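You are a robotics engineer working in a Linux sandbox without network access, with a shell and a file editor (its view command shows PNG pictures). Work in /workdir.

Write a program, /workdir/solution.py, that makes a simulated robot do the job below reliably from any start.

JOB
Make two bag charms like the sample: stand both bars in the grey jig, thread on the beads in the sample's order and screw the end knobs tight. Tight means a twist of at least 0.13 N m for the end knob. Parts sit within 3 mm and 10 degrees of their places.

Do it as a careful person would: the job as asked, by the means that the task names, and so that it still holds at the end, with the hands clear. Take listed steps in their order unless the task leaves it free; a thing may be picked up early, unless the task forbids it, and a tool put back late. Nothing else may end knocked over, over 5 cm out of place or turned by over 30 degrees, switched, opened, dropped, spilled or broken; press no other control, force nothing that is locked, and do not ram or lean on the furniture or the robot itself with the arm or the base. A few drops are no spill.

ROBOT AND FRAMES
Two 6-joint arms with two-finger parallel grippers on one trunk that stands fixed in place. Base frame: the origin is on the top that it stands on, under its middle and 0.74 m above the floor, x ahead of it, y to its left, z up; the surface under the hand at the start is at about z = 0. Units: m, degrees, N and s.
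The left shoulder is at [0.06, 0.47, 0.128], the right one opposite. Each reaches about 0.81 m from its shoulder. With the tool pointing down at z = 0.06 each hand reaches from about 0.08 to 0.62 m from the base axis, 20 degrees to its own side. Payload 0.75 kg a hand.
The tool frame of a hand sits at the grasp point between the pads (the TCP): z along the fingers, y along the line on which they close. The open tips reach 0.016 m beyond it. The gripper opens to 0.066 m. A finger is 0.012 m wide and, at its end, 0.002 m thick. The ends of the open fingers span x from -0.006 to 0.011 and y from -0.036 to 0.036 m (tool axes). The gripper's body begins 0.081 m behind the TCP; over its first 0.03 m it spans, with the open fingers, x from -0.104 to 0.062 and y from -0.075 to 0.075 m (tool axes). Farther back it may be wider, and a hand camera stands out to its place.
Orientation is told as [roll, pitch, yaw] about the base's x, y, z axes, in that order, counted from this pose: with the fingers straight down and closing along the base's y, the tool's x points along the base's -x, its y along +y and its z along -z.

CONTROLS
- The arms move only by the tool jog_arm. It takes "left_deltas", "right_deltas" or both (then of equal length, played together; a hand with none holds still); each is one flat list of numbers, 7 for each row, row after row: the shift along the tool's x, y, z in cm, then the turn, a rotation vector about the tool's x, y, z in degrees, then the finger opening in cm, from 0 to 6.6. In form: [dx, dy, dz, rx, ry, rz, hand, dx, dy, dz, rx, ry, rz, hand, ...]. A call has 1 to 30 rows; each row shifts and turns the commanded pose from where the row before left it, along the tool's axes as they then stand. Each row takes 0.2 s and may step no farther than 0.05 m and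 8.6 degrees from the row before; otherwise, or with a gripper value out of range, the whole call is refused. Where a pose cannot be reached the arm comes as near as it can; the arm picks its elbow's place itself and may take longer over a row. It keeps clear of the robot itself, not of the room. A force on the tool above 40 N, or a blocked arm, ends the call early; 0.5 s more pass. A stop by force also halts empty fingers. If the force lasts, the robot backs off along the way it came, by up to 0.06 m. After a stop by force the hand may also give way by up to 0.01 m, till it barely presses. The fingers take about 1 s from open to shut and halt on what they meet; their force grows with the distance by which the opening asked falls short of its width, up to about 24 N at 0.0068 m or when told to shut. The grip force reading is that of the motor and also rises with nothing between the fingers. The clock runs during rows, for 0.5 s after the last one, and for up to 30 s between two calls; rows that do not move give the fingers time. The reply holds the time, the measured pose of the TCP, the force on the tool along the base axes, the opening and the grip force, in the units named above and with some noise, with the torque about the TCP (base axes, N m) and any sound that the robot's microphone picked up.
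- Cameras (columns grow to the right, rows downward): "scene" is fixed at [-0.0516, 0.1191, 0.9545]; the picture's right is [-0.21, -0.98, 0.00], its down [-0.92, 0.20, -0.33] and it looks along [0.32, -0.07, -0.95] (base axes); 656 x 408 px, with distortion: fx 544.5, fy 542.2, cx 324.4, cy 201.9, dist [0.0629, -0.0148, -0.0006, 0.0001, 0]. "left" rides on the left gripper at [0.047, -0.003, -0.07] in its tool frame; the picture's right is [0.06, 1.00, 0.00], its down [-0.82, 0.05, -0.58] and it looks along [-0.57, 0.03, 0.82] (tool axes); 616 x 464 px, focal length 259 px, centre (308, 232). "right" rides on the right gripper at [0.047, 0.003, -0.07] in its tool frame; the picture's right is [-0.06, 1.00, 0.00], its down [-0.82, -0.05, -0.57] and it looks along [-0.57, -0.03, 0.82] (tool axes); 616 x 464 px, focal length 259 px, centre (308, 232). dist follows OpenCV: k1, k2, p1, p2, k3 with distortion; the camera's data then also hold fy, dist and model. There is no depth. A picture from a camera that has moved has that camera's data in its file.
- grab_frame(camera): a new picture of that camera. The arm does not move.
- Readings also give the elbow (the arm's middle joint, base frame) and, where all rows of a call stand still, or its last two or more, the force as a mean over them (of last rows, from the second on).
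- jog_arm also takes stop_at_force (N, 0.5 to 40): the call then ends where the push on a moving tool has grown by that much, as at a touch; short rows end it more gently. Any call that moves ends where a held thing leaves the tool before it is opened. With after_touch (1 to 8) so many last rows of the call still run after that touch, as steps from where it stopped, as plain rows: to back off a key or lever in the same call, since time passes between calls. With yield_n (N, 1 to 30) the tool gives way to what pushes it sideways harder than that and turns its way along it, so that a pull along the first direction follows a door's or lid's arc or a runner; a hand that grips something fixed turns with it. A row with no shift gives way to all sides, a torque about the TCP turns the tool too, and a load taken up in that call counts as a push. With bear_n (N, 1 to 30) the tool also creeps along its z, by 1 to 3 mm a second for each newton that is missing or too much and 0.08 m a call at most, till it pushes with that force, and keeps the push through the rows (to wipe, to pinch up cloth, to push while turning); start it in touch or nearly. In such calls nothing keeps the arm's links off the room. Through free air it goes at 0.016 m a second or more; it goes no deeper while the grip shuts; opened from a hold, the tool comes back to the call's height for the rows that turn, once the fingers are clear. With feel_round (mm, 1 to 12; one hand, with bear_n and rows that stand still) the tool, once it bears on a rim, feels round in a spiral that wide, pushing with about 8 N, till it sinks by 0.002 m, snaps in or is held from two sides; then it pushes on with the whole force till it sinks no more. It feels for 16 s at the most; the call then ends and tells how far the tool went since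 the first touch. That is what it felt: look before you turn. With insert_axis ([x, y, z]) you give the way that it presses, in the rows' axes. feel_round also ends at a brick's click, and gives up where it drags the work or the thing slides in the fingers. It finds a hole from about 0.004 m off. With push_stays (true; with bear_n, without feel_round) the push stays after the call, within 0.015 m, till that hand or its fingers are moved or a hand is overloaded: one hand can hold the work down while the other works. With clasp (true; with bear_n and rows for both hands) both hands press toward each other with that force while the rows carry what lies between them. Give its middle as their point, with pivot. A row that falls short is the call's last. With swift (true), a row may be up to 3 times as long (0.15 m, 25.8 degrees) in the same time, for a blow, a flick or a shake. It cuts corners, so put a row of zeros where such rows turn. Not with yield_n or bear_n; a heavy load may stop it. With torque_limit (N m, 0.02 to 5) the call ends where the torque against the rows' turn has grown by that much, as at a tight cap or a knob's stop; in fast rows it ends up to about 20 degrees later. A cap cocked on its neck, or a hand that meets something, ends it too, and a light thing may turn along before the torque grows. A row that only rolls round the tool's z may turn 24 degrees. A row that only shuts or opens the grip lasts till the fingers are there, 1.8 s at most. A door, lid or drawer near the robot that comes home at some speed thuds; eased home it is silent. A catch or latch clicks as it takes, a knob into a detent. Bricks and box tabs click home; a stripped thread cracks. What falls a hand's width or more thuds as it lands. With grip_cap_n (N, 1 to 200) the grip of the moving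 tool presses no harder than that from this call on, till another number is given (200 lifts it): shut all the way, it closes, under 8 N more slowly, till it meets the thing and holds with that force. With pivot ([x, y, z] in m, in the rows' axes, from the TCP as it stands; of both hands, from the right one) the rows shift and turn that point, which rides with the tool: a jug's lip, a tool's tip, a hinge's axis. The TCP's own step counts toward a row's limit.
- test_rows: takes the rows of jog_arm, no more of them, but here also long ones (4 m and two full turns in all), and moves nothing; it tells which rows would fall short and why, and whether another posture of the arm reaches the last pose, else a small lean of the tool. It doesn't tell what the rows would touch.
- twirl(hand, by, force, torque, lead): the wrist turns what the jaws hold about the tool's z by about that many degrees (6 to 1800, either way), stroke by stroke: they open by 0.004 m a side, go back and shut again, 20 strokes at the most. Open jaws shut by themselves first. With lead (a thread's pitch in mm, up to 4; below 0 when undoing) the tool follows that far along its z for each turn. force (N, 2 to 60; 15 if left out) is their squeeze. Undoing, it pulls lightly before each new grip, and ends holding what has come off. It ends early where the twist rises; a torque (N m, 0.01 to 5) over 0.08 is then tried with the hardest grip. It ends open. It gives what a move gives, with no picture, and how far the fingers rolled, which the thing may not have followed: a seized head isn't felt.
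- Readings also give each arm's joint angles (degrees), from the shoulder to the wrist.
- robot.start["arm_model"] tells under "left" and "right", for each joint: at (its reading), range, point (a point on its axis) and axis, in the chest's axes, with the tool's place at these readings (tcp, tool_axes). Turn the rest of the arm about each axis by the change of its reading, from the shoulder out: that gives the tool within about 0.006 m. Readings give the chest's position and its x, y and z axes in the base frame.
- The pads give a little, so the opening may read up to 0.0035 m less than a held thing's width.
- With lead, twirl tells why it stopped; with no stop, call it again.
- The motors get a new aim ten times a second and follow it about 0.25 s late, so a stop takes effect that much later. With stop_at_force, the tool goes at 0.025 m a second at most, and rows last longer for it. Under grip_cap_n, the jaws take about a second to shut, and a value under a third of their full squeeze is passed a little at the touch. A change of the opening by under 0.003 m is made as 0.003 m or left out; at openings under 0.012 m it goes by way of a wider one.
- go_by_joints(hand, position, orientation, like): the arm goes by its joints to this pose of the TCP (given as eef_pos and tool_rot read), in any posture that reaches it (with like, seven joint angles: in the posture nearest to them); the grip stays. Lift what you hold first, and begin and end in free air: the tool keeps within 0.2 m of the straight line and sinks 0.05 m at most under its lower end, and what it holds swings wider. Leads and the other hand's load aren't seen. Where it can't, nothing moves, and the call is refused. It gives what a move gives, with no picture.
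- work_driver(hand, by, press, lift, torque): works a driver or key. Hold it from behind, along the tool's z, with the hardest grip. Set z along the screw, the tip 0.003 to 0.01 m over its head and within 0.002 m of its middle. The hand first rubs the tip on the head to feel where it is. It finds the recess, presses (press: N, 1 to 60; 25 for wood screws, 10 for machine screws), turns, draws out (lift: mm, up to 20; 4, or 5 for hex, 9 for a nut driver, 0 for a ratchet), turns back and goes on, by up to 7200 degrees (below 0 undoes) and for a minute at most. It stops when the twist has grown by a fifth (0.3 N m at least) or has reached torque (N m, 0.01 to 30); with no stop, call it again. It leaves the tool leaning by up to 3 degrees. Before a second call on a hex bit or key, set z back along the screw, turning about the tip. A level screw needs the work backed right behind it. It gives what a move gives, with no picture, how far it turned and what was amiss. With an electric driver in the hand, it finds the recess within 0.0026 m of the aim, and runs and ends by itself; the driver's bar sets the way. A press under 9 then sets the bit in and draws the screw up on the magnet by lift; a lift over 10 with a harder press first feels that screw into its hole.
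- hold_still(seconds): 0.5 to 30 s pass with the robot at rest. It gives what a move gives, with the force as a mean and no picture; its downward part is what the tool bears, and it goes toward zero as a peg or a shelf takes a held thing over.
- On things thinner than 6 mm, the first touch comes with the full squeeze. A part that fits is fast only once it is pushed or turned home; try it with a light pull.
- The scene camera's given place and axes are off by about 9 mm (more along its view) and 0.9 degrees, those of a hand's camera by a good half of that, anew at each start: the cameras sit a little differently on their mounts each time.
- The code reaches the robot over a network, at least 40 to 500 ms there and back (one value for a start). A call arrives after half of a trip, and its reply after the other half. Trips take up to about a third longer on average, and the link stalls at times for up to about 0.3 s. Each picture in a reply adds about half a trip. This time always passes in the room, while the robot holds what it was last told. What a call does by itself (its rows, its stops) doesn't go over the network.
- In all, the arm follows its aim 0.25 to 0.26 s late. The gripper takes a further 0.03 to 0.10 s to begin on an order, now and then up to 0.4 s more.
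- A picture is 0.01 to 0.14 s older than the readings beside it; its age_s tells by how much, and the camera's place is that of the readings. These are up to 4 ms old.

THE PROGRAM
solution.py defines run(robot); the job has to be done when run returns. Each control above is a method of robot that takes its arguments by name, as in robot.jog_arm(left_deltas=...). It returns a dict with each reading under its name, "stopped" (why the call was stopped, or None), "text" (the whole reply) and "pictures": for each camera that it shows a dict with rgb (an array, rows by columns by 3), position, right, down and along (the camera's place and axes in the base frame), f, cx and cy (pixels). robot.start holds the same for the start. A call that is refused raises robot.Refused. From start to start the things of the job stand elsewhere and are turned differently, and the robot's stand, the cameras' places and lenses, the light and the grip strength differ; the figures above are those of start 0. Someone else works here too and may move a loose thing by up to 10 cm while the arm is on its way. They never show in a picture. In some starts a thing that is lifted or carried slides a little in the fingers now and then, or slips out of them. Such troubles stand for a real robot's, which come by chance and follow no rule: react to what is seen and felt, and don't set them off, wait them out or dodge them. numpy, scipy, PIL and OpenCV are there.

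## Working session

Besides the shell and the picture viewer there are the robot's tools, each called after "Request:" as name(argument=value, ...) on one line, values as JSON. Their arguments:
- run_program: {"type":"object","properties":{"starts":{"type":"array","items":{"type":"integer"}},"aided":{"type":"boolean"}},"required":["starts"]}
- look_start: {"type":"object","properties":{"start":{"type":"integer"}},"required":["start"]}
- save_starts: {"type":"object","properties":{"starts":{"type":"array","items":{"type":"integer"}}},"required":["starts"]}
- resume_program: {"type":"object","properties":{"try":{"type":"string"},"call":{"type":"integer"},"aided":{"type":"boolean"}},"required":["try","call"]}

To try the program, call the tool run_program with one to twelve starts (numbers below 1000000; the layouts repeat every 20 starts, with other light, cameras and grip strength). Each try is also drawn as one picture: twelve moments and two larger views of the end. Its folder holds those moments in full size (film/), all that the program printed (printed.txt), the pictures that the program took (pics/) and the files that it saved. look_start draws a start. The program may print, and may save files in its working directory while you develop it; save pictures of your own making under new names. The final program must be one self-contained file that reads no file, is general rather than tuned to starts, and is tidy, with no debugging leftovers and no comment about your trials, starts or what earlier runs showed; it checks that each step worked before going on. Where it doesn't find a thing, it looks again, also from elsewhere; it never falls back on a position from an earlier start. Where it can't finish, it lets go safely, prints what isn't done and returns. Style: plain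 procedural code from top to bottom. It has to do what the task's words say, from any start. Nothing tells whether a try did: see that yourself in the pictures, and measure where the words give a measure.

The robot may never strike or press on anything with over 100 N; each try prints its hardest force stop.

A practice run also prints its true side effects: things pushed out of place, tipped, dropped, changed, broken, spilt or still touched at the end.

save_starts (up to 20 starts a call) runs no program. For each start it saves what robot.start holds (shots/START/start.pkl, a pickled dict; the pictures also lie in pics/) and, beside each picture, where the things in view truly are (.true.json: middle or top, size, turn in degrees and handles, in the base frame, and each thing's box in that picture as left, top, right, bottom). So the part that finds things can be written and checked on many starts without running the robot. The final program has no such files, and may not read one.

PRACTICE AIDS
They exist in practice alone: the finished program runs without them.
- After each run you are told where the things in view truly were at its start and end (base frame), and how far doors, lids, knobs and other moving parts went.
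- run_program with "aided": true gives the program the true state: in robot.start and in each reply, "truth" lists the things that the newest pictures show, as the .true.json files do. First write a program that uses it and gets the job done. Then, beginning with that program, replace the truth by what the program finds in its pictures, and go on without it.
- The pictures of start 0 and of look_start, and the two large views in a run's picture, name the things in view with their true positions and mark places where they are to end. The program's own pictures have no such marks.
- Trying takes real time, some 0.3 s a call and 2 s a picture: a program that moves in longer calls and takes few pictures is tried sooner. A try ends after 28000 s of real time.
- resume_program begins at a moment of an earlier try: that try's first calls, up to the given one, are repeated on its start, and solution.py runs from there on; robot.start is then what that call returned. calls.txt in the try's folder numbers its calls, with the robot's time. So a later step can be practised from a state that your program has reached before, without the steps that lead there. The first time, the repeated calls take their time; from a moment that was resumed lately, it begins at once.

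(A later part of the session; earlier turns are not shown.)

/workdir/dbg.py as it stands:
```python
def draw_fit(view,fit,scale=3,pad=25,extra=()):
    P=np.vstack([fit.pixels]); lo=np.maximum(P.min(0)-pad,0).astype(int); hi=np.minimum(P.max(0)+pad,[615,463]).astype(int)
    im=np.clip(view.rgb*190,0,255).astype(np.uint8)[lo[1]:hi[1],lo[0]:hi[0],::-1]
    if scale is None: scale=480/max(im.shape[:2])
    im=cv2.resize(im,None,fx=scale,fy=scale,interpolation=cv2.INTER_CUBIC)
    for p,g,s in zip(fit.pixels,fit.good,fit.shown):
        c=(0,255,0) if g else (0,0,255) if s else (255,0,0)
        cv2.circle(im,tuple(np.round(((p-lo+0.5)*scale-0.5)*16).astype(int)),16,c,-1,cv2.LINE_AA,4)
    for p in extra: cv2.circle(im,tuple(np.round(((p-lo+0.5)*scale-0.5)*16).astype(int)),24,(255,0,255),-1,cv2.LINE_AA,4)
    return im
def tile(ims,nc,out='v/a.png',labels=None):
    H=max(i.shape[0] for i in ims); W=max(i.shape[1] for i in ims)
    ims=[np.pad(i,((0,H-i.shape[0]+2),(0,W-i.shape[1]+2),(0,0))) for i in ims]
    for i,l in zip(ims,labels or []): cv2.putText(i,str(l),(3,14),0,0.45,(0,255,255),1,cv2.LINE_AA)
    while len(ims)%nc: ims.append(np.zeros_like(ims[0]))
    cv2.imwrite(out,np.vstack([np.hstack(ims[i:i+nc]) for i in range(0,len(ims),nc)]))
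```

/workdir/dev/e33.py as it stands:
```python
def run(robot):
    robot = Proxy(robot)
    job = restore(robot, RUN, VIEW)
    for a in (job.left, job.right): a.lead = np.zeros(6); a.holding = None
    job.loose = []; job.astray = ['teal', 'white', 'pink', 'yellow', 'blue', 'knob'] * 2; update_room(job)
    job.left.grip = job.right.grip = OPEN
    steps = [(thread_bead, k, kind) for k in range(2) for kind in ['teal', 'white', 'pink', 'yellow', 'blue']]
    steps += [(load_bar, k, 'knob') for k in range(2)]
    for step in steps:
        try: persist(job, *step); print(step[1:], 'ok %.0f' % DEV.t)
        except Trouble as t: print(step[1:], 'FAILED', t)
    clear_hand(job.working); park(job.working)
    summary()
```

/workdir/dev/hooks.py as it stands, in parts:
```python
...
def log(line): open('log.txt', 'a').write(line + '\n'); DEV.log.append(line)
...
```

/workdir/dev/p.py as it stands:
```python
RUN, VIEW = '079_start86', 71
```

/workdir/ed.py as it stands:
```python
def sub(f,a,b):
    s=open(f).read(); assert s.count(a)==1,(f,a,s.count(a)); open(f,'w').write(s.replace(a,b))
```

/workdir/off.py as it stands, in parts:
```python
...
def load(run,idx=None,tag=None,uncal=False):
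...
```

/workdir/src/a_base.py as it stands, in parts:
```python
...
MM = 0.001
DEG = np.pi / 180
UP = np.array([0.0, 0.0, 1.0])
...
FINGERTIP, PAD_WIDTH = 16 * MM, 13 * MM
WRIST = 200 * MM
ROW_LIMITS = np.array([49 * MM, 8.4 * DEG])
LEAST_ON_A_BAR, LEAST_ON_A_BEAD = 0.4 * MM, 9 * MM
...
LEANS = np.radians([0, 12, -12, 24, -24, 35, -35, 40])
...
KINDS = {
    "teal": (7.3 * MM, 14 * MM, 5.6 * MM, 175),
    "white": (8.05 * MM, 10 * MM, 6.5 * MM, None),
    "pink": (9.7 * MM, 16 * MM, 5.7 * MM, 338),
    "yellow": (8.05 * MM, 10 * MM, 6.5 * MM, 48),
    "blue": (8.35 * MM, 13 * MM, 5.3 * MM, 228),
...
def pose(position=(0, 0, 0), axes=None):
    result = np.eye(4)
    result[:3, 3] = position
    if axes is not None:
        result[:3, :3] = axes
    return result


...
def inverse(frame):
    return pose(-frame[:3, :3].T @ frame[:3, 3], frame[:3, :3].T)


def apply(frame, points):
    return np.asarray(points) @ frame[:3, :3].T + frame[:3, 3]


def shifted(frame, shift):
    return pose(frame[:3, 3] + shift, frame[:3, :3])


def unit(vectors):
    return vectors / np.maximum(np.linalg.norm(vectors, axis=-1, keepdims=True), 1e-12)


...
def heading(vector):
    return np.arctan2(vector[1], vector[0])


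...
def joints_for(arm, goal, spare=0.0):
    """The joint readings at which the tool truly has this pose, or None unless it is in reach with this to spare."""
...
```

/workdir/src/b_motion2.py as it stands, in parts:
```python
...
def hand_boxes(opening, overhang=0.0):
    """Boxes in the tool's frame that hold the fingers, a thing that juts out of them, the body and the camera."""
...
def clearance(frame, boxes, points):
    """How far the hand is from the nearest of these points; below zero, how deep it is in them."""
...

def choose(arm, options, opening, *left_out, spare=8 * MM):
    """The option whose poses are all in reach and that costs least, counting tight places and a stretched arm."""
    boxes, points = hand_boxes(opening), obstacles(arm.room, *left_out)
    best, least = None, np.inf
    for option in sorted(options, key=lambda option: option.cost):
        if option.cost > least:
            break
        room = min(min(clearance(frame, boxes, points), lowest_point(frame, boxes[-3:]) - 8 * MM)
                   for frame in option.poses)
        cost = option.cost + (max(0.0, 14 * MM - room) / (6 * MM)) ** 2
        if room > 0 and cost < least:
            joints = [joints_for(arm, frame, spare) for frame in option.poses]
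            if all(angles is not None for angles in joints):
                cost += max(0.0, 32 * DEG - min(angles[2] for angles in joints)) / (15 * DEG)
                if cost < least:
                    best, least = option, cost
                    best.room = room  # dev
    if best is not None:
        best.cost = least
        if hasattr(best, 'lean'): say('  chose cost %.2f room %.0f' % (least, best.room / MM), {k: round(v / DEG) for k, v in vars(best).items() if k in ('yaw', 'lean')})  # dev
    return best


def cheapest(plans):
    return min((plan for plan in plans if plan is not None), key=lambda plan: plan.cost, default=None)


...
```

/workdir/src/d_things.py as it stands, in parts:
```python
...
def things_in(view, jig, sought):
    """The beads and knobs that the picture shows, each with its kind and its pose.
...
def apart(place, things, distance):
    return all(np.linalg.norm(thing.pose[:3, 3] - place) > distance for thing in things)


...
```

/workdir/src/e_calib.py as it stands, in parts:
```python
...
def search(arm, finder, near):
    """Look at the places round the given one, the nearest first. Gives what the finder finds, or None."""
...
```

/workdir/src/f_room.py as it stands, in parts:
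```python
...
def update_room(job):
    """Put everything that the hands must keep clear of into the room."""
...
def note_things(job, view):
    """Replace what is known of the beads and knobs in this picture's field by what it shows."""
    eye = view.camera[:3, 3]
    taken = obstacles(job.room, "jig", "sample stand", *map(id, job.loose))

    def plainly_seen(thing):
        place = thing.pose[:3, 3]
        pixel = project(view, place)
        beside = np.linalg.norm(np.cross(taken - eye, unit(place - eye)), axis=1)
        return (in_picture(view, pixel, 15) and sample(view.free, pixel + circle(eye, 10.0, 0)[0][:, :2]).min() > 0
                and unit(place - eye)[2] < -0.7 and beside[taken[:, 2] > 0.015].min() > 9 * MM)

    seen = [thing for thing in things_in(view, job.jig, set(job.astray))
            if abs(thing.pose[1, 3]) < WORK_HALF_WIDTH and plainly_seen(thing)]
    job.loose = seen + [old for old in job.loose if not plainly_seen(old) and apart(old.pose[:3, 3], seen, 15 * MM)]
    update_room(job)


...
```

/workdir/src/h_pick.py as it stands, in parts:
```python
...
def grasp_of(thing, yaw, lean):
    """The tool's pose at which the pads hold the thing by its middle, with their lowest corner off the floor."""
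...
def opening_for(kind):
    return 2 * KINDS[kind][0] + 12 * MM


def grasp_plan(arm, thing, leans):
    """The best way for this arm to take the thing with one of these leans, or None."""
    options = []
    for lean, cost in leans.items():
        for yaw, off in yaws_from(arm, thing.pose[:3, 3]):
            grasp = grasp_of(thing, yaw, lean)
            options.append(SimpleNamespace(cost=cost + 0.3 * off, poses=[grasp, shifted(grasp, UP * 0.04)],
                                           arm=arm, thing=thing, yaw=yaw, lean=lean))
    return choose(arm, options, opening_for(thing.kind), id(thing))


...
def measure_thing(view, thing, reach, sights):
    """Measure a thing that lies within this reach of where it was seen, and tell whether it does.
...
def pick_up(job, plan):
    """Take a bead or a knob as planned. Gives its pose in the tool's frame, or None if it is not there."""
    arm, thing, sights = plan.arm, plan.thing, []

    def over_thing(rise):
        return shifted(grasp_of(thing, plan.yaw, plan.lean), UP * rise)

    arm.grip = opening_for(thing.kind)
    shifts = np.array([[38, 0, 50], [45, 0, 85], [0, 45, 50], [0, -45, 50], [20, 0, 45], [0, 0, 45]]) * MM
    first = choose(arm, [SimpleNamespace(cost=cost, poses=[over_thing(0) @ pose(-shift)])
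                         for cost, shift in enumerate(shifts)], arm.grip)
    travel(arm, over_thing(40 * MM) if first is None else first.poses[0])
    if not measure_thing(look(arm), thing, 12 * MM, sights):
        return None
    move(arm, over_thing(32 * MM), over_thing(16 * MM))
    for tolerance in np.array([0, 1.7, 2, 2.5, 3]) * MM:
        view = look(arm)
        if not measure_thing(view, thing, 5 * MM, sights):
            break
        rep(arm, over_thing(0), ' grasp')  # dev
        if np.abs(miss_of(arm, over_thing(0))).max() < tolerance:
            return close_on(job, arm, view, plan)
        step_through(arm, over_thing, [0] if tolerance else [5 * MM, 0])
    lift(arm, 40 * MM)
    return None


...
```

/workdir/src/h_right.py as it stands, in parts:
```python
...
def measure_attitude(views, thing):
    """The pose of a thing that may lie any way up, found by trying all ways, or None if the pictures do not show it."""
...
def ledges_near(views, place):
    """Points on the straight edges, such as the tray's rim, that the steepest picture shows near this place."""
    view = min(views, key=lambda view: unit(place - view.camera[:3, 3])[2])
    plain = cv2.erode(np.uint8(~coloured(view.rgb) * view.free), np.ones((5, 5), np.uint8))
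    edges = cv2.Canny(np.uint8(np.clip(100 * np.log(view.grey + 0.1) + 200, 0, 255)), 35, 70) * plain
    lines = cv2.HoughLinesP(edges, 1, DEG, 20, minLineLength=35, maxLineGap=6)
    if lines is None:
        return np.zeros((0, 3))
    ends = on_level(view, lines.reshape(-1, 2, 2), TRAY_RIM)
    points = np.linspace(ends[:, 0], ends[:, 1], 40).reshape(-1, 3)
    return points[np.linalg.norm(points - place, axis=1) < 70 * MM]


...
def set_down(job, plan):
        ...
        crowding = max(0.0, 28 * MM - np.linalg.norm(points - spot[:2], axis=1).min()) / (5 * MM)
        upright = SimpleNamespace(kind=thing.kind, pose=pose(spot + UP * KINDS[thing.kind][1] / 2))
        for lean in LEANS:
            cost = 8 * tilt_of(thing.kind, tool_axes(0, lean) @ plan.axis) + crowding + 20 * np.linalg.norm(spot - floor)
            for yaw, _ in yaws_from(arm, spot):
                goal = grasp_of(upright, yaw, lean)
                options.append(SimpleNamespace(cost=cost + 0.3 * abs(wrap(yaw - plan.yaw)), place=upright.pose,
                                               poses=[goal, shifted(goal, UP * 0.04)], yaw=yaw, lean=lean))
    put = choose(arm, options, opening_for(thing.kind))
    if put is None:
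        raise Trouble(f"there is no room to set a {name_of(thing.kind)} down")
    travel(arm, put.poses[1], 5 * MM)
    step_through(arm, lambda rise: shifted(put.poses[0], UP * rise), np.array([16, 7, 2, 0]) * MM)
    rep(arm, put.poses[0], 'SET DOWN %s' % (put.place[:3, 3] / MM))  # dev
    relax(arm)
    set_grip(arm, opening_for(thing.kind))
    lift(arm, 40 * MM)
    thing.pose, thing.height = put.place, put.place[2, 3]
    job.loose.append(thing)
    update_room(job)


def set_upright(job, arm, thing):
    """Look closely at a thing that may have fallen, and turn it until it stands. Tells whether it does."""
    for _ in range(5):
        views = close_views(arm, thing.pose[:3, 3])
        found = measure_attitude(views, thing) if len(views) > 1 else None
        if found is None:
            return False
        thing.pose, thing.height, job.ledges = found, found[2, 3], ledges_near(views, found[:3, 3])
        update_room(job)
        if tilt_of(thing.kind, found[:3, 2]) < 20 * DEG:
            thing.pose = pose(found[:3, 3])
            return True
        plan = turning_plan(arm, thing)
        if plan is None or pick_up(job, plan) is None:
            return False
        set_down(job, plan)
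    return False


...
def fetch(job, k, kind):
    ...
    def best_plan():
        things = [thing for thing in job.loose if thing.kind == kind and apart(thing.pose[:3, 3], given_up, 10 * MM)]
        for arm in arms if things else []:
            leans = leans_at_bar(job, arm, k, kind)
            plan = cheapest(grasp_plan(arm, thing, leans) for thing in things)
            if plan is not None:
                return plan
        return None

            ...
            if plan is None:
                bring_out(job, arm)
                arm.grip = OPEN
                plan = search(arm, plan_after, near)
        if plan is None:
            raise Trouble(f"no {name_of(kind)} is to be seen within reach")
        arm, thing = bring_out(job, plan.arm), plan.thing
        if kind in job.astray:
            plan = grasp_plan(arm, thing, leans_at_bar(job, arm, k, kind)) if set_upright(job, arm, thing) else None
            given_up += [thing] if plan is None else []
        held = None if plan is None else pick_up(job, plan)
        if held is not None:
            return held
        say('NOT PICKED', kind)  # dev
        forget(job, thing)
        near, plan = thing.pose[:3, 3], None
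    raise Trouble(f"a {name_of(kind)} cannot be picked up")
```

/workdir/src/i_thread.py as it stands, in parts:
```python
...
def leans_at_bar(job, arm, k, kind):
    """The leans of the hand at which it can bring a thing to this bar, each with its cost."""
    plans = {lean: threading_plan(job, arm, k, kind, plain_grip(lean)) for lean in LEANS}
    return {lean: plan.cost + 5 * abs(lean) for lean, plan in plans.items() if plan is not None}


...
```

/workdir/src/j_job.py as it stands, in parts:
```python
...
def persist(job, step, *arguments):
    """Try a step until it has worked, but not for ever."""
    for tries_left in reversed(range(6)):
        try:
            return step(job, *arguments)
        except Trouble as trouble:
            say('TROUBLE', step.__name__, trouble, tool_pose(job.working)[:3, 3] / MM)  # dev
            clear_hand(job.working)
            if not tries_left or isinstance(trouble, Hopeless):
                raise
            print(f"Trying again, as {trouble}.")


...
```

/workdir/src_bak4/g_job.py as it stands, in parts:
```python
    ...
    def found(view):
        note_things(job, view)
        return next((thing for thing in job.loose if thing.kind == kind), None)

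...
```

```bash
cd /workdir; sed -n '/^\[234 /,/^\[298 /p;/^\[462 /,/^\[490 /p' runs/081_start86/log.txt | cut -c1-170; python off.py 081 4 0.6 71-76 154-159 208-211
```

```text
[234 798s v70] ATTITUDE blue [461.49 155.61   8.43] tilt 0 to 0 [0.85 0.77 0.88 0.73 0.73] blue true [453, 164, 11] tilt 0
[234 798s v70]   chose cost 2.07 room 8 {'yaw': -8, 'lean': 12}
[236 808s v71]    blue fit 0.80 c1.00 s0.77 [-0.18 -0.3  -0.59] true [453, 164, 11] tilt 0
[236 808s v71]       dz 0.0 size dz -0.6
[238 810s v72]    blue fit 0.59 c0.70 s0.65 [ 1.24 -0.07 -0.69] true [453, 164, 11] tilt 0
[238 810s v72]       dz 1.4 size dz -0.7
[238 810s v72]  grasp miss out/side/up [ 0.9   1.19 16.04] rot [-0.1 -0.2 -0.1] Fz 3.8 w 28.3
[241 812s v73]    blue fit 0.59 c0.54 s0.64 [ 0.37 -0.86 -0.27] true [454, 162, 10] tilt 0
[241 812s v73]       dz 1.6 size dz 1.1
[241 812s v73]  grasp miss out/side/up [ 5.04 -2.15  9.57] rot [ 1.  -1.4  0.1] Fz 15.5 w 28.3
[243 813s v74]    blue fit 0.57 c0.59 s0.64 [-0.23  0.61 -0.76] true [453, 163, 10] tilt 0
[243 813s v74]       dz 1.2 size dz 0.9
[243 813s v74]  grasp miss out/side/up [ 3.99 -2.53  9.75] rot [ 0.5 -1.2  0.7] Fz 17.1 w 28.0
[245 814s v75]    blue fit 0.55 c0.53 s0.61 [ 0.5  -0.16 -0.73] true [453, 163, 10] tilt 0
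[245 814s v75]       dz 1.0 size dz 0.5
[245 814s v75]  grasp miss out/side/up [ 3.97 -2.31  9.7 ] rot [ 0.6 -1.3  0. ] Fz 28.4 w 28.3
[247 816s v76]    blue fit 0.73 c0.62 s0.65 [ 0.93 -0.45 -1.51] true [453, 163, 10] tilt 0
[247 816s v76]       dz 0.8 size dz -0.5
[247 816s v76]  grasp miss out/side/up [ 3.94 -1.71  9.74] rot [ 0.7 -1.1 -0.3] Fz 31.3 w 28.0
[249 818s v76] NOT PICKED blue
[251 821s v77]   chose cost 5.41 room 2 {'yaw': -68, 'lean': -12}
[261 844s v82] ATTITUDE blue [449.37 162.1    8.21] tilt 0 to 0 [0.85 0.81 0.87 0.73 0.75] blue true [441, 170, 11] tilt 0
[261 844s v82]   chose cost 6.84 room 0 {'yaw': -38, 'lean': -12}
[263 857s v83]    blue fit 0.77 c1.00 s0.77 [ 0.19  0.91 -0.81] true [441, 170, 11] tilt 0
[263 857s v83]       dz 0.0 size dz -0.8
[265 859s v84]    blue fit 0.86 c1.00 s0.70 [ 0.31 -1.26 -1.81] true [441, 170, 11] tilt 0
[265 859s v84]       dz 1.8 size dz -1.8
[265 859s v84]  grasp miss out/side/up [-3.06  3.62 12.14] rot [ 0.2  0.7 -0.1] Fz 0.7 w 29.0
[268 861s v85]    blue fit 0.84 c1.00 s0.72 [ 0.26  0.02 -0.57] true [441, 170, 11] tilt 0
[268 861s v85]       dz 1.7 size dz 1.2
[268 861s v85]  grasp miss out/side/up [ 1.03 -0.16  0.68] rot [ 0.2 -0.3  0.2] Fz 3.9 w 29.0
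[271 863s v86]   held 0.84 c1.00 s0.68 w 15.2 [ 1.62  0.   14.14] [ 1.12 -0.49  0.33] fit [ 0.52 -0.48  2.33 -2.54] true-tool [-11.  10. -11.] tilt 0
[274 871s v87]   jig 0.80 n63 [-0.01 -0.1   0.26  0.03 -0.01  0.16]
[274 871s v87]   held 0.86 c0.61 s0.83 w 15.2 [ 0.59 -0.49 13.6 ] [-0.14 -0.08 -0.04] fit [-0.2  -0.08  0.17 -1.73] true-tool [ -3.   6. -13.] tilt 0
[274 871s v87]   tip 0.45 [-0.8  3.   0. ]
[274 871s v87]   AIM [-0.00206, -0.00106, 0.03662] yaw -163
[275 872s v87]  at 19.0 miss out/side/up [1.11 0.42 2.61] rot [-0.3 -0.2  0.3] Fz 3.9 w 15.2
[276 873s v87]  at 12.0 miss out/side/up [-0.85  0.23  3.35] rot [-0.2 -0.1  0.1] Fz 4.3 w 15.2
[277 874s v87]  at 8.0 miss out/side/up [-1.11  0.57 -0.25] rot [ 0.  -0.1 -0.3] Fz 3.0 w 15.2
[278 875s v87]  at 5.0 miss out/side/up [-0.19 -1.02 -2.67] rot [ 0.3  0.5 -0.3] Fz 3.5 w 15.2
[279 876s v87]  at 0.0 miss out/side/up [ 2.    0.8  -0.87] rot [-0.1 -0.1 -0.1] Fz 2.8 w 15.2
[280 876s v87]  at -2.5 miss out/side/up [0.66 0.79 1.43] rot [-0.3 -0.2 -0.1] Fz 6.1 w 15.2
[281 877s v87]  at -5.0 miss out/side/up [-0.53  1.01  3.86] rot [-0.6  0.   0.3] Fz 12.0 w 15.2
[281 877s v87] MISSED blue
[284 879s v88]   jig 0.78 n62 [ 0.06  0.29 -0.05  0.02 -0.   -0.1 ]
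[284 879s v88]   held 0.91 c0.72 s0.85 w 15.2 [ 0.72 -0.57 13.66] [0.01 0.01 0.  ] fit [-0.02  0.01  0.12 -2.07] true-tool [ -3.   7. -12.] tilt 0
[284 879s v88]   tip 0.41 [-0.6  2.6  0. ]
[284 879s v88]   AIM [-0.00082, -0.00273, 0.03711] yaw -163
[285 881s v88]  at 19.0 miss out/side/up [1.53 0.51 0.1 ] rot [-0.1 -0.3 -0.2] Fz 5.2 w 15.2
[286 882s v88]  at 12.0 miss out/side/up [ 1.33 -0.16 -0.16] rot [ 0.1 -0.2  0.1] Fz 3.3 w 15.2
[287 883s v88]  at 8.0 miss out/side/up [-0.85 -0.23 -2.37] rot [0.2 0.4 0.2] Fz 3.4 w 15.2
[288 884s v88]  at 2.5 miss out/side/up [1.01 0.45 0.86] rot [-0.1 -0.3  0.2] Fz 3.5 w 15.2
[289 884s v88]  at 0.0 miss out/side/up [-0.99  0.04 -1.62] rot [-0.   0.2  0.1] Fz 3.5 w 15.2
[290 885s v88]  at -5.0 miss out/side/up [-0.89 -0.44  1.11] rot [ 0.1  0.  -0.5] Fz 2.7 w 15.2
[291 886s v88]  at -8.0 miss out/side/up [ 0.18 -0.19 -0.62] rot [ 0.  -0.1  0. ] Fz 3.1 w 15.2
[292 887s v88]  at -12.0 miss out/side/up [0.3  0.15 0.37] rot [-0.1 -0.2  0.1] Fz 3.9 w 15.2
[293 888s v88]  at -19.0 miss out/side/up [-0.84  0.18  1.94] rot [-0.1  0.2 -0. ] Fz 3.2 w 15.2
[298 892s v89]   jig 0.86 n74 [ 0.14 -0.3  -0.1   0.02  0.01 -0.07]
[462 1252s v153] ATTITUDE white [253.46  41.6    3.34] tilt 0 to 0 [0.85 0.92 0.96 0.88 0.67] white true [247, 47, 5] tilt 0
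[462 1252s v153]   chose cost 2.51 room 13 {'yaw': -141, 'lean': 24}
[465 1269s v154]    white fit 0.91 c1.00 s0.79 [-0.   -0.09  0.53] true [247, 47, 5] tilt 0
[465 1269s v154]       dz 0.0 size dz 0.5
[467 1271s v155]    white fit 0.84 c0.96 s0.73 [0.44 0.25 0.66] true [247, 47, 5] tilt 0
[467 1271s v155]       dz 0.2 size dz 0.7
[467 1271s v155]  grasp miss out/side/up [-0.11 -0.23 17.57] rot [ 0.1 -0.1  0.4] Fz 4.1 w 28.0
[470 1273s v156]    white fit 0.88 c1.00 s0.68 [0.3  0.35 0.58] true [247, 47, 5] tilt 0
[470 1273s v156]       dz 0.3 size dz 0.8
[470 1273s v156]  grasp miss out/side/up [3.13 3.16 8.67] rot [-1.2 -0.8  0.3] Fz 19.7 w 27.5
[472 1274s v157]    white fit 0.89 c1.00 s0.74 [0.68 0.2  0.75] true [247, 47, 5] tilt 0
[472 1274s v157]       dz 0.4 size dz 1.1
[472 1274s v157]  grasp miss out/side/up [6.89 1.93 7.65] rot [-0.9 -0.5  1.5] Fz 22.0 w 28.0
[474 1275s v158]    white fit 0.91 c1.00 s0.71 [0.4  0.82 0.93] true [247, 47, 5] tilt 0
[474 1275s v158]       dz 0.4 size dz 1.3
[474 1275s v158]  grasp miss out/side/up [6.5  2.05 7.64] rot [-0.7 -0.4  1.6] Fz 24.7 w 28.0
[476 1277s v159]    white fit 0.80 c1.00 s0.69 [0.43 0.4  0.77] true [247, 47, 5] tilt 0
[476 1277s v159]       dz 0.6 size dz 1.2
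[476 1277s v159]  grasp miss out/side/up [5.88 2.05 7.51] rot [-0.7 -0.3  1.5] Fz 31.3 w 28.0
[478 1279s v159] NOT PICKED white
[480 1284s v160]   chose cost 6.17 room 1 {'yaw': -171, 'lean': 12}
[490 1309s v165] ATTITUDE white [253.41  41.53   3.32] tilt 0 to 0 [0.84 0.9  0.96 0.88 0.72] white true [247, 47, 5] tilt 0
```

View /workdir/v/a.png

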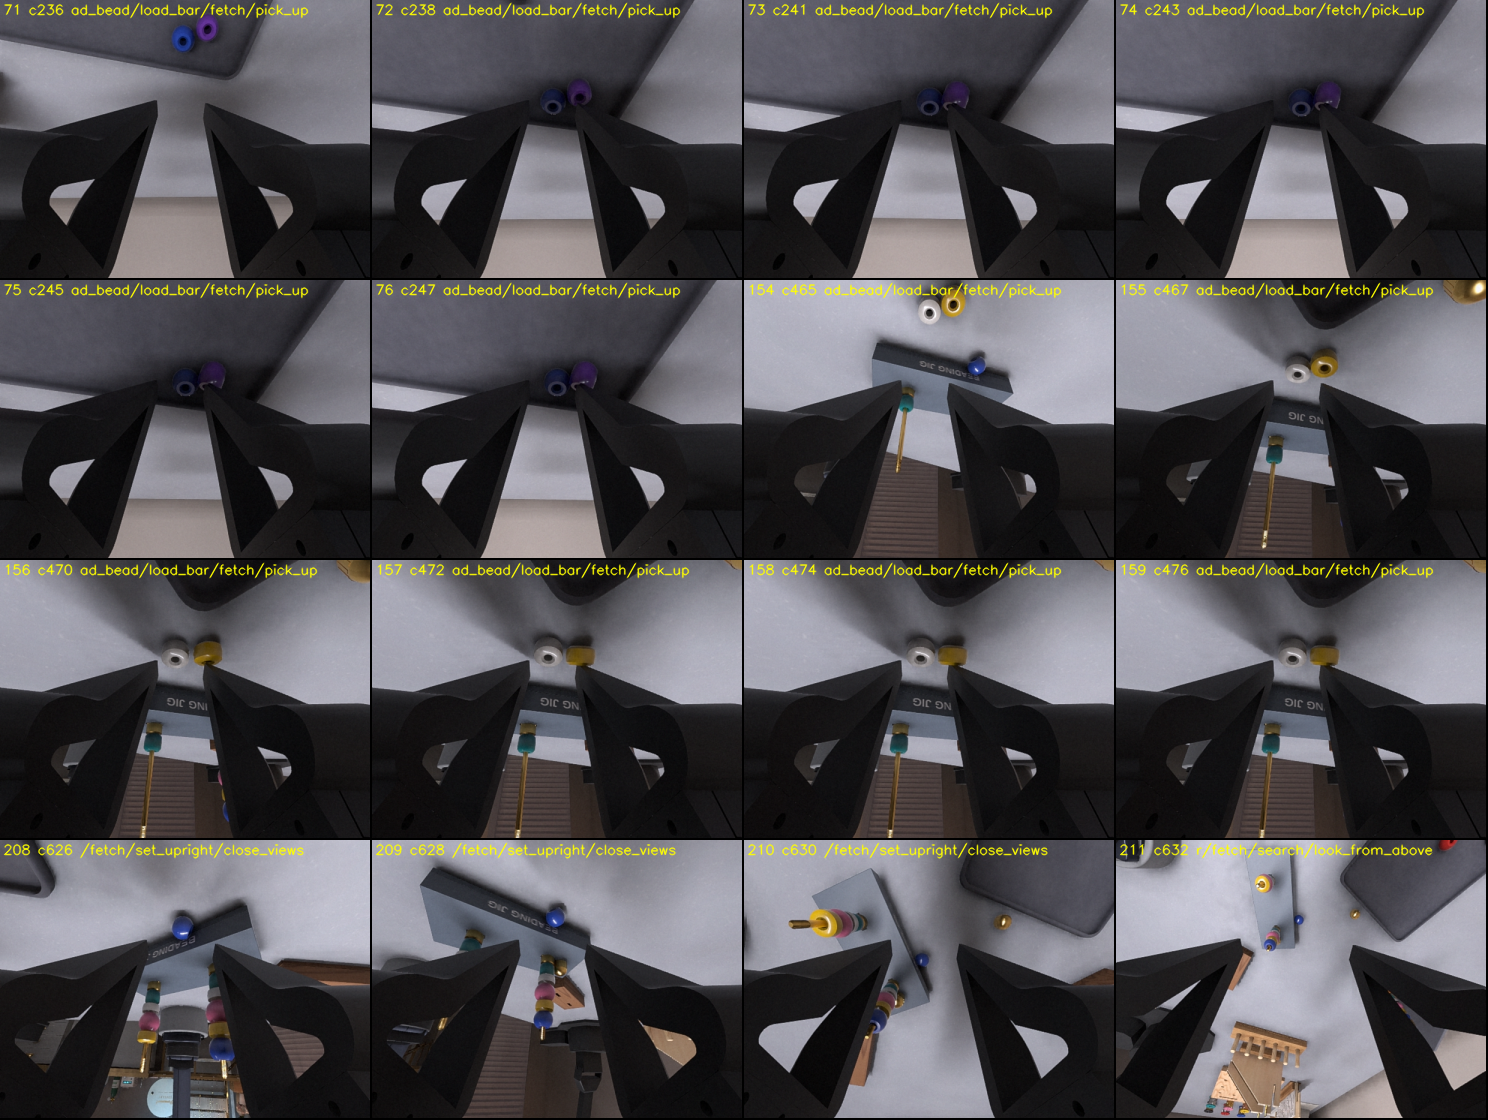

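```bash
cd /workdir; python - <<'E'
import glob,re,numpy as np
F=[]
for f in glob.glob('runs/0[5-7]*/log.txt'):
    for l in open(f):
        m=re.search(r'\]  grasp miss out/side/up \[(.*?)\].*Fz (-?[\d.]+)',l)
        if m: F.append((float(m[1].split()[2]),float(m[2])))
F=np.array(F); print(len(F), np.percentile(F[:,1],[50,99,99.9,100])); print(F[F[:,1]>9])
E
cat > f5.py <<'E'
from off import *
V=load('081',[208,209,210]); v=V[210]; job=v.job; job.room={}; arm=v.arm; arm.room=job.room
vs=list(V.values())
th=[t for t in job.loose if t.kind=='blue'][0]; th.pose=measure_attitude(vs,th); job.ledges=ledges_near(vs,th.pose[:3,3]); update_room(job)
print(apply(inverse(job.jig),th.pose[:3,3])/MM, heading(job.jig[:3,0])/DEG)
B=hand_boxes(opening_for('blue'))
res=[]
for yaw in heading(th.pose[:3, 2]) + np.arange(0, 360, 15) * DEG:
    for lean in LEANS:
        g=grasp_of(th,yaw,lean)
        c={k:min(clearance(f,B,p) for f in (g,shifted(g,UP*0.04)))/MM for k,p in job.room.items() if k!=id(th) and len(p)}
        B2=np.delete(B,6,0)
        c2={k:min(clearance(f,B2,p) for f in (g,shifted(g,UP*0.04)))/MM for k,p in job.room.items() if k!=id(th) and len(p)}
        res.append((round(min(c2.values()),1),round(min(c.values()),1),round(yaw/DEG),round(lean/DEG),min(c,key=c.get),min(c2,key=c2.get),joints_for(arm,g,8*MM) is not None))
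for r in sorted(res,key=lambda r:-r[0])[:12]: print(r)
E
python f5.py
```

```text
1140 [4.3   5.961 6.4   7.1  ]
[]
[-24.24 -39.28 -16.89] 116.40417207593016
(np.float64(-3.7), np.float64(-3.7), 195, 40, 'ledges', 'ledges', True)
(np.float64(-3.8), np.float64(-3.8), 15, -35, 'ledges', 'ledges', True)
(np.float64(-3.8), np.float64(-3.8), 195, 35, 'ledges', 'ledges', True)
(np.float64(-4.4), np.float64(-4.4), 210, 40, 'ledges', 'ledges', True)
(np.float64(-4.5), np.float64(-4.5), 225, 40, 'ledges', 'ledges', True)
(np.float64(-4.6), np.float64(-4.6), 15, -24, 'ledges', 'ledges', True)
(np.float64(-4.6), np.float64(-4.6), 30, -35, 'ledges', 'ledges', True)
(np.float64(-4.6), np.float64(-4.6), 195, 12, ('charm', 0), ('charm', 0), True)
(np.float64(-4.6), np.float64(-4.6), 195, 24, 'ledges', 'ledges', True)
(np.float64(-4.6), np.float64(-4.6), 210, 12, ('charm', 1), ('charm', 1), True)
(np.float64(-4.6), np.float64(-4.6), 210, 35, 'ledges', 'ledges', True)
(np.float64(-4.7), np.float64(-4.7), 45, -35, 'ledges', 'ledges', True)
```

```bash
cd /workdir; python - <<'E'
from ed import sub
sub('src/h_right.py','''    """Points on the straight edges, such as the tray's rim, that the steepest picture shows near this place."""
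''','''    """Points on the straight edges, such as the tray's rim, that the steepest picture shows round a thing's place.

    An edge that seems to run through the thing lies lower than was assumed, and is moved back.
    """
''')
sub('src/h_right.py','''    return points[np.linalg.norm(points - place, axis=1) < 70 * MM]
''','''    gaps = np.linalg.norm((points - place)[:, :2], axis=1)
    back = unit((points[gaps.argmin()] - place) * [1, 1, 0]) * max(0.0, 11 * MM - gaps.min())
    return points[gaps < 70 * MM] + back
''')
sub('src/h_right.py','''        thing.pose, thing.height, job.ledges = found, found[2, 3], ledges_near(views, found[:3, 3])
        update_room(job)
''','''        thing.pose, thing.height, job.ledges = found, found[2, 3], ledges_near(views, found[:3, 3])
        for view in views:
            note_things(job, view)
        job.loose = [thing] + [other for other in job.loose if apart(other.pose[:3, 3], [thing], 10 * MM)]
        update_room(job)
''')
sub('src/h_right.py','''    thing.pose, thing.height = put.place, put.place[2, 3]
    job.loose.append(thing)
    update_room(job)
''','''    thing.pose, thing.height = put.place, put.place[2, 3]
''')
sub('src/f_room.py','''    seen = [thing for thing in things_in(view, job.jig, set(job.astray))
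''','''    sought = [kind for kind in KINDS if job.astray and (kind != "white" or kind in job.astray)]
    seen = [thing for thing in things_in(view, job.jig, sought)
''')
sub('src/h_pick.py','''        if not measure_thing(view, thing, 5 * MM, sights):
''','''        if arm.force[2] > 12 or not measure_thing(view, thing, 5 * MM, sights):
''')
E
python f5.py
```

```text
[-24.24 -39.28 -16.89] 116.40417207593016
(np.float64(-2.6), np.float64(-2.6), 195, 40, 'ledges', 'ledges', True)
(np.float64(-2.9), np.float64(-2.9), 15, -35, 'ledges', 'ledges', True)
(np.float64(-3.0), np.float64(-3.0), 195, 35, 'jig', 'jig', True)
(np.float64(-3.2), np.float64(-3.2), 195, 24, 'ledges', 'ledges', True)
(np.float64(-3.3), np.float64(-3.3), 210, 40, 'ledges', 'ledges', True)
(np.float64(-3.6), np.float64(-3.6), 30, -35, 'ledges', 'ledges', True)
(np.float64(-3.6), np.float64(-3.6), 210, 35, 'ledges', 'ledges', True)
(np.float64(-3.9), np.float64(-3.9), 15, -24, 'ledges', 'ledges', True)
(np.float64(-4.2), np.float64(-4.2), 225, 24, 'ledges', 'ledges', True)
(np.float64(-4.3), np.float64(-4.3), 45, -24, 'ledges', 'ledges', True)
(np.float64(-4.3), np.float64(-4.3), 45, -35, 'ledges', 'ledges', True)
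(np.float64(-4.3), np.float64(-4.3), 210, 24, 'ledges', 'ledges', True)
```

```bash
cd /workdir; python - <<'E'
from ed import sub
sub('src/b_motion2.py','''def choose(arm, options, opening, *left_out, spare=8 * MM):
    """The option whose poses are all in reach and that costs least, counting tight places and a stretched arm."""
''','''def choose(arm, options, opening, *left_out, spare=8 * MM, overlap=0.0):
    """The option whose poses are all in reach and that costs least, counting tight places and a stretched arm.

    The boxes round the hand are a little larger than it is, so some overlap with a thing may be allowed.
    """
''')
sub('src/b_motion2.py','if room > 0 and cost < least:','if room > -overlap and cost < least:')
sub('src/h_pick.py','def grasp_plan(arm, thing, leans):','def grasp_plan(arm, thing, leans, overlap):')
sub('src/h_pick.py','return choose(arm, options, opening_for(thing.kind), id(thing))','return choose(arm, options, opening_for(thing.kind), id(thing), overlap=overlap)')
sub('src/h_right.py','return choose(arm, options, opening_for(thing.kind), id(thing))','return choose(arm, options, opening_for(thing.kind), id(thing), overlap=SQUEEZE)')
sub('src/h_right.py','cheapest(grasp_plan(arm, thing, leans) for thing in things)','cheapest(grasp_plan(arm, thing, leans, SQUEEZE * (kind in job.astray)) for thing in things)')
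sub('src/h_right.py','''            plan = grasp_plan(arm, thing, leans_at_bar(job, arm, k, kind)) if set_upright(job, arm, thing) else None
            given_up += [thing] if plan is None else []
''','''            upright = set_upright(job, arm, thing)
            plan = grasp_plan(arm, thing, leans_at_bar(job, arm, k, kind), SQUEEZE) if upright else None
            given_up += [thing] if plan is None else []
''')
sub('src/a_base.py','''WRIST = 200 * MM
''','''WRIST, SQUEEZE = 200 * MM, 4.5 * MM
''')
sub('src/h_right.py',"    put = choose(arm, options, opening_for(thing.kind))\n","    put = choose(arm, options, opening_for(thing.kind), overlap=SQUEEZE)\n")
E
sed -i "s/for tries_left in reversed(range(6)):/for tries_left in reversed(range(TRIES)):/" /dev/null
echo "RUN, VIEW = '080_start82', 81" > dev/p.py; ./build.sh dev/p.py dev/e33.py && echo ok
```

```text
oksed: couldn't edit /dev/null: not a regular file
```

Request:
resume_program(try="080_start82", call=350, aided=true)

```text
start 82: the program ran to its end; ended at 3515 s after 1660 calls; force stops 0; side effects: none; picture: runs/082_start82/film.png
truly, at the start (base frame, m): beading jig middle [0.211, -0.025, 0.012], turned -49.0 degrees; charm bar middle [0.339, -0.173, 0.055], turned -84.0 degrees; teal bead middle [0.367, 0.215, 0.011], turned 102.0 degrees; white bead middle [0.385, 0.131, 0.009], turned 102.0 degrees; pink bead middle [0.277, 0.196, 0.012], turned 102.0 degrees; yellow bead middle [0.295, 0.112, 0.009], turned 102.0 degrees; blue bead middle [0.286, 0.154, 0.011], turned 102.0 degrees; charm bar middle [0.344, -0.222, 0.055], turned -84.0 degrees; teal bead middle [0.313, 0.248, 0.011], turned 102.0 degrees; white bead middle [0.331, 0.163, 0.009], turned 102.0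 degrees; pink bead middle [0.34, 0.121, 0.012], turned 102.0 degrees; yellow bead middle [0.268, 0.238, 0.009], turned 102.0 degrees; blue bead middle [0.376, 0.173, 0.011], turned 102.0 degrees; end knob middle [0.264, -0.144, 0.008], turned -127.0 degrees; end knob middle [0.371, -0.3, 0.008], turned 155.0 degrees; sample charm middle [0.352, -0.071, 0.075], turned -90.0 degrees
truly, at the end (base frame, m): beading jig middle [0.211, -0.025, 0.012], turned -49.0 degrees; charm bar middle [0.234, -0.052, 0.057], turned -51.0 degrees; teal bead middle [0.188, 0.001, 0.04], turned -69.0 degrees; white bead middle [0.234, -0.052, 0.052], turned 40.0 degrees; pink bead middle [0.234, -0.052, 0.065], turned 75.0 degrees; yellow bead middle [0.188, 0.002, 0.078], turned 86.0 degrees; blue bead middle [0.234, -0.052, 0.089], turned 24.0 degrees; charm bar middle [0.188, 0.002, 0.057], turned 131.0 degrees; teal bead middle [0.234, -0.052, 0.04], turned 101.0 degrees; white bead middle [0.187, 0.001, 0.052], turned 57.0 degrees; pink bead middle [0.188, 0.001, 0.065], turned 43.0 degrees; yellow bead middle [0.234, -0.052, 0.078], turned 116.0 degrees; blue bead middle [0.188, 0.001, 0.089], turned -2.0 degrees; end knob middle [0.273, -0.135, 0.008], turned -60.0 degrees; end knob middle [0.234, -0.052, 0.108], turned 146.0 degrees; rack side middle [0.312, -0.455, 0.085], turned -90.0 degrees
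(0, 'teal') ok 667
(0, 'white') ok 725
(0, 'pink') ok 787
(0, 'yellow') ok 910
(0, 'blue') ok 1016
(1, 'teal') ok 1183
(1, 'white') ok 1248
(1, 'pink') ok 1320
(1, 'yellow') ok 1385
Trying again, as no blue bead is to be seen within reach.
(1, 'blue') ok 1685
(0, 'knob') ok 1814
Trying again, as no knob is to be seen within reach.
Trying again, as no knob is to be seen within reach.
Trying again, as a knob does not go onto its bar.
Trying again, as a knob does not go onto its bar.
Trying again, as no knob is to be seen within reach.
(1, 'knob') FAILED a knob does not go onto its bar
[234 950s v70] NOT PICKED blue
[320 1114s v99] NOT PICKED teal
[524 1449s v165] NOT PICKED blue
[565 1520s v185] TROUBLE thread_bead no blue bead is to be seen within
[608 1609s v199] NOT PICKED blue
50 events; []
```

```bash
cd /workdir; grep -E "ATTITUDE|SET DOWN|NOT PICKED|MISSED|TROUBLE|THREADED|DROPPED|stopped|heard" runs/082_start82/log.txt | cut -c1-165
```

```text
[13 567s v5] ATTITUDE teal [306.51 168.79  11.53] tilt 90 to -86 [0.76 0.77 0.74 0.7  0.71] teal true [303, 166, 12] tilt 87
[29 600s v9] SET DOWN [306.3  168.95  11.96] miss out/side/up [0.45 0.06 0.03] rot [-0.1 -0.   0. ] Fz 3.2 w 13.7
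[42 621s v14] ATTITUDE teal [306.88 170.3   10.6 ] tilt 0 to 0 [0.8  0.79 0.86 0.69 0.72] teal true [304, 168, 11] tilt 0
[73 667s v20] THREADED teal 1.00
[83 689s v25] ATTITUDE white [315.69  40.79   4.78] tilt 0 to 0 [0.85 0.89 0.95 0.8  0.79] white true [312, 38, 5] tilt 0
[109 725s v31] THREADED white 1.00
[119 748s v36] ATTITUDE pink [294.5  195.24  11.23] tilt 0 to 0 [0.92 0.9  0.96 0.84 0.85] pink true [292, 193, 12] tilt 0
[147 787s v42] THREADED pink 1.00
[157 809s v47] ATTITUDE yellow [264.78 184.86  12.37] tilt 90 to 144 [0.8  0.83 0.87 0.8  0.79] yellow true [262, 183, 12] tilt 82
[172 839s v51] SET DOWN [280.08 200.72  10.29] miss out/side/up [-0.36 -0.03 -0.37] rot [ 0.1 -0.   0.2] Fz 3.4 w 15.7
[186 869s v56] ATTITUDE yellow [282.28 198.47   8.35] tilt 0 to 0 [0.91 0.88 0.99 0.83 0.86] yellow true [279, 196, 9] tilt 180
[216 910s v62] THREADED yellow 1.00
[226 933s v67] ATTITUDE blue [290.58 155.36  10.02] tilt 0 to 0 [0.85 0.79 0.84 0.69 0.66] blue true [287, 153, 11] tilt 0
[234 950s v70] NOT PICKED blue
[246 978s v76] ATTITUDE blue [290.55 155.36   9.93] tilt 0 to 0 [0.82 0.78 0.84 0.71 0.67] blue true [287, 153, 11] tilt 0
[273 1016s v82] THREADED blue 1.00
[283 1038s v87] ATTITUDE teal [323.54 193.67  11.44] tilt 90 to 72 [0.69 0.82 0.8  0.7  0.78] teal true [320, 191, 12] tilt 93
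[299 1072s v91] SET DOWN [323.51 171.91  12.  ] miss out/side/up [ 0.67  0.66 -0.2 ] rot [-0.3 -0.4  0. ] Fz 4.3 w 13.7
[312 1095s v96] ATTITUDE teal [326.66 168.66  10.35] tilt 0 to 0 [0.81 0.82 0.88 0.72 0.74] teal true [324, 166, 11] tilt 180
[320 1114s v99] NOT PICKED teal
[332 1140s v105] ATTITUDE teal [326.33 166.31  14.17] tilt 0 to 0 [0.8  0.88 0.89 0.73 0.77] teal true [324, 165, 11] tilt 180
[361 1183s v111] THREADED teal 0.93
[371 1205s v116] ATTITUDE white [330.01 149.32   8.45] tilt 0 to 0 [0.95 0.93 1.03 0.88 0.91] white true [327, 147, 9] tilt 0
[402 1248s v123] THREADED white 1.00
[418 1278s v131] ATTITUDE pink [210.31 135.26   7.45] tilt 0 to 0 [0.87 0.89 0.82 0.83 0.78] pink true [207, 133, 8] tilt 180
[447 1320s v137] THREADED pink 1.00
[457 1342s v142] ATTITUDE yellow [304.79  96.81   8.09] tilt 0 to 0 [0.89 0.9  1.02 0.87 0.83] yellow true [302, 94, 9] tilt 0
[487 1385s v148] THREADED yellow 1.00
[509 1427s v159] ATTITUDE blue [ 93.58 279.54   7.72] tilt 75 to 30 [0.87 0.94 0.77 0.81 0.68] blue true [91, 278, 8] tilt 83
[524 1449s v165] NOT PICKED blue
[565 1520s v185] TROUBLE thread_bead no blue bead is to be seen within reach [ 411.7  -256.82  213.45]
[579 1553s v190] ATTITUDE blue [ 93.25 279.55   7.81] tilt 90 to -144 [0.85 0.88 0.8  0.82 0.75] blue true [91, 278, 8] tilt 83
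[595 1586s v194] SET DOWN [ 93.37 279.42   6.85] miss out/side/up [ 1.54 -0.44 22.23] rot [ 0.5 -0.3 -0.3] Fz 3.8 w 15.4
[608 1609s v199] ATTITUDE blue [100.56 281.01  12.12] tilt 75 to -45 [0.23 0.28 0.31 0.29 0.33] white true [126, 281, 7] tilt 0
[608 1609s v199] NOT PICKED blue
[620 1643s v205] ATTITUDE blue [129.12 282.89   5.91] tilt 0 to 0 [0.87 0.9  0.88 0.89 0.72] blue true [126, 281, 7] tilt 0
[649 1685s v211] THREADED blue 1.00
[660 1712s v216] ATTITUDE knob [  86.91 -159.88    9.43] tilt 45 to 0 [0.75 0.81 0.76 0.83 0.84] knob true [82, -161, 10] tilt 45
[676 1747s v220] SET DOWN [  87.12 -160.12    7.69] miss out/side/up [-0.6   1.74  0.15] rot [-0.4  0.1  0.1] Fz -0.1 w 14.0
[689 1770s v225] ATTITUDE knob [  86.65 -158.23    7.79] tilt 0 to 0 [0.73 0.75 0.75 0.78 0.82] knob true [82, -160, 8] tilt 0
[721 1827s v233] ATTITUDE knob [ 325.09 -124.48    7.97] tilt 135 to -21 [0.86 0.83 0.85] knob true [320, -126, 8] tilt 136
[727 1846s v235] NOT PICKED knob
[769 1920s v255] TROUBLE load_bar no knob is to be seen within reach [125.27 247.51 211.69]
[778 1940s v258] ATTITUDE knob [ 325.02 -124.28    7.83] tilt 135 to -21 [0.86 0.83 0.85] knob true [320, -126, 8] tilt 136
[794 1975s v262] SET DOWN [ 302.58 -124.02    8.12] miss out/side/up [ 0.92 -0.14  0.65] rot [-0.1 -0.1  0.2] Fz 2.4 w 16.5
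[805 1995s v266] ATTITUDE knob [ 307.51 -124.05    7.62] tilt 90 to 43 [0.84 0.73 0.74 0.82] knob true [303, -127, 8] tilt 90
[820 2026s v270] SET DOWN [ 291.13 -139.27    7.98] miss out/side/up [-0.82 -0.57  0.69] rot [ 0.   0.1 -0.1] Fz 6.3 w 13.7
[832 2055s v274] ATTITUDE knob [ 296.15 -143.46    7.4 ] tilt 90 to 14 [0.78 0.75 0.73 0.81] knob true [291, -146, 7] tilt 90
[847 2081s v278] SET DOWN [ 273.46 -142.53    7.41] miss out/side/up [-0.95 -0.91  1.78] rot [ 0.2  0.1 -0. ] Fz 6.4 w 14.0
[861 2114s v283] ATTITUDE knob [ 276.69 -138.      7.45] tilt 90 to 14 [0.82 0.75 0.71 0.8  0.89] knob true [272, -140, 8] tilt 90
[876 2143s v287] SET DOWN [ 276.27 -137.34    7.18] miss out/side/up [-0.75  0.18  0.07] rot [-0.1  0.1  0.1] Fz 4.7 w 13.7
[890 2178s v292] ATTITUDE knob [ 279.93 -136.95    7.73] tilt 90 to 29 [0.68 0.77 0.75 0.8  0.89] knob true [275, -140, 8] tilt 90
[905 2207s v296] SET DOWN [ 279.65 -136.9     7.88] miss out/side/up [-0.41 -0.31  1.01] rot [-0.   0.2 -0.2] Fz 4.4 w 14.0
[908 2211s v296] NOT PICKED knob
[950 2289s v316] TROUBLE load_bar no knob is to be seen within reach [124.85 249.3  210.78]
[961 2315s v320] ATTITUDE knob [ 282.55 -131.59   10.1 ] tilt 90 to 29 [0.6  0.82 0.75 0.79] knob true [276, -133, 8] tilt 90
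[976 2343s v324] SET DOWN [ 280.62 -130.56    9.06] miss out/side/up [-0.57 -1.32  1.01] rot [ 0.3  0.2 -0.1] Fz 5.0 w 14.0
[988 2373s v328] ATTITUDE knob [ 283.5  -134.79   12.37] tilt 90 to 29 [0.63 0.75 0.71 0.83] knob true [282, -135, 8] tilt 90
[1003 2402s v332] SET DOWN [ 286.08 -131.92    8.71] miss out/side/up [-1.59 -0.82  0.67] rot [0.1 0.1 0.1] Fz 2.0 w 14.0
[1015 2432s v336] ATTITUDE knob [ 291.55 -129.87    6.18] tilt 15 to -154 [0.83 0.73 0.75 0.81] knob true [287, -133, 8] tilt 90
[1037 2471s v342] MISSED knob
[1046 2480s v343] MISSED knob
[1055 2489s v344] MISSED knob
[1065 2499s v345] MISSED knob
[1076 2510s v346] MISSED knob
[1086 2520s v347] MISSED knob
[1096 2530s v348] MISSED knob
[1105 2540s v349] MISSED knob
[1114 2549s v350] MISSED knob
[1115 2550s v350] TROUBLE load_bar a knob does not go onto its bar [191.92  -0.18 139.54]
[1135 2595s v355] ATTITUDE knob [ 290.47 -129.93    6.89] tilt 90 to 29 [0.81 0.82 0.71 0.77] knob true [286, -132, 7] tilt 90
[1150 2622s v359] SET DOWN [ 274.38 -145.1     7.22] miss out/side/up [-0.32  1.54  0.2 ] rot [-0.   0.4  0.3] Fz 4.4 w 14.0
[1164 2655s v364] ATTITUDE knob [ 278.18 -145.25    7.39] tilt 90 to 29 [0.79 0.75 0.74 0.82 0.87] knob true [273, -148, 8] tilt 90
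[1179 2684s v368] SET DOWN [ 277.62 -145.09    7.01] miss out/side/up [-0.11 -1.48  0.47] rot [ 0.3 -0.1 -0.2] Fz 3.3 w 14.0
[1193 2717s v373] ATTITUDE knob [ 277.38 -140.17    7.15] tilt 90 to 29 [0.79 0.82 0.75 0.78 0.86] knob true [273, -143, 8] tilt 90
[1208 2746s v377] SET DOWN [ 276.72 -140.06    6.77] miss out/side/up [-0.98  0.91 -0.63] rot [-0.1  0.2  0.3] Fz 4.4 w 14.0
[1222 2782s v382] ATTITUDE knob [ 280.19 -138.1     7.22] tilt 15 to -154 [0.84 0.74 0.76 0.82 0.87] knob true [276, -140, 8] tilt 90
[1246 2820s v390] MISSED knob
[1255 2829s v391] MISSED knob
[1264 2838s v392] MISSED knob
[1273 2847s v393] MISSED knob
[1283 2857s v394] MISSED knob
[1292 2866s v395] MISSED knob
[1301 2876s v396] MISSED knob
[1312 2886s v397] MISSED knob
[1321 2896s v398] MISSED knob
[1322 2897s v398] TROUBLE load_bar a knob does not go onto its bar [188.9   -1.45 140.69]
[1342 2944s v404] ATTITUDE knob [ 281.14 -138.2     7.76] tilt 90 to 14 [0.81 0.82 0.76 0.81 0.88] knob true [276, -141, 8] tilt 90
[1357 2972s v408] SET DOWN [ 280.86 -137.64    7.85] miss out/side/up [-0.85 -0.53  1.58] rot [ 0.2  0.4 -0.1] Fz 5.4 w 13.7
[1371 3008s v413] ATTITUDE knob [ 283.34 -135.23    7.57] tilt 90 to 29 [0.72 0.79 0.72 0.8  0.89] knob true [279, -138, 8] tilt 90
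[1386 3037s v417] SET DOWN [ 282.98 -135.08    7.95] miss out/side/up [ 0.68 -0.18  0.42] rot [ 0.1 -0.2 -0.2] Fz 1.6 w 14.0
[1398 3067s v421] ATTITUDE knob [ 287.32 -137.35    7.76] tilt 90 to 29 [0.8  0.78 0.73 0.82] knob true [283, -140, 8] tilt 90
[1415 3096s v426] SET DOWN [ 286.95 -137.07    7.67] miss out/side/up [-0.18 -1.13  0.16] rot [ 0.2 -0.   0. ] Fz 4.9 w 13.7
[1427 3126s v430] ATTITUDE knob [ 289.58 -135.07    8.12] tilt 90 to 29 [0.81 0.79 0.73 0.79] knob true [285, -138, 8] tilt 90
[1442 3153s v434] SET DOWN [ 266.82 -134.7     7.96] miss out/side/up [ 0.68  0.19 -0.36] rot [-0.1 -0.3 -0.4] Fz 3.8 w 14.0
[1454 3184s v438] ATTITUDE knob [ 270.75 -137.4     7.59] tilt 90 to 29 [0.79 0.76 0.72 0.83] knob true [266, -140, 8] tilt 90
[1469 3212s v442] SET DOWN [ 269.84 -137.26    7.09] miss out/side/up [-0.27  0.89 -0.55] rot [-0.3  0.1 -0.1] Fz 3.6 w 13.7
[1472 3215s v442] NOT PICKED knob
[1514 3293s v462] TROUBLE load_bar no knob is to be seen within reach [123.38 248.75 215.61]
[1525 3317s v466] ATTITUDE knob [ 274.2  -137.28    8.13] tilt 90 to 29 [0.8  0.8  0.75 0.82] knob true [269, -140, 8] tilt 90
[1540 3346s v470] SET DOWN [ 273.86 -137.      7.89] miss out/side/up [-0.89  0.52  0.64] rot [0.1 0.1 0.4] Fz 3.5 w 13.7
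[1552 3374s v474] ATTITUDE knob [ 277.02 -134.6     7.1 ] tilt 15 to -154 [0.79 0.71 0.75 0.83] knob true [273, -136, 8] tilt 90
[1572 3411s v479] MISSED knob
[1581 3420s v480] MISSED knob
[1589 3428s v481] MISSED knob
[1599 3438s v482] MISSED knob
[1608 3447s v483] MISSED knob
[1617 3456s v484] MISSED knob
[1627 3466s v485] MISSED knob
[1637 3476s v486] MISSED knob
[1646 3485s v487] MISSED knob
[1647 3486s v487] TROUBLE load_bar a knob does not go onto its bar [190.49  -1.46 142.26]
```

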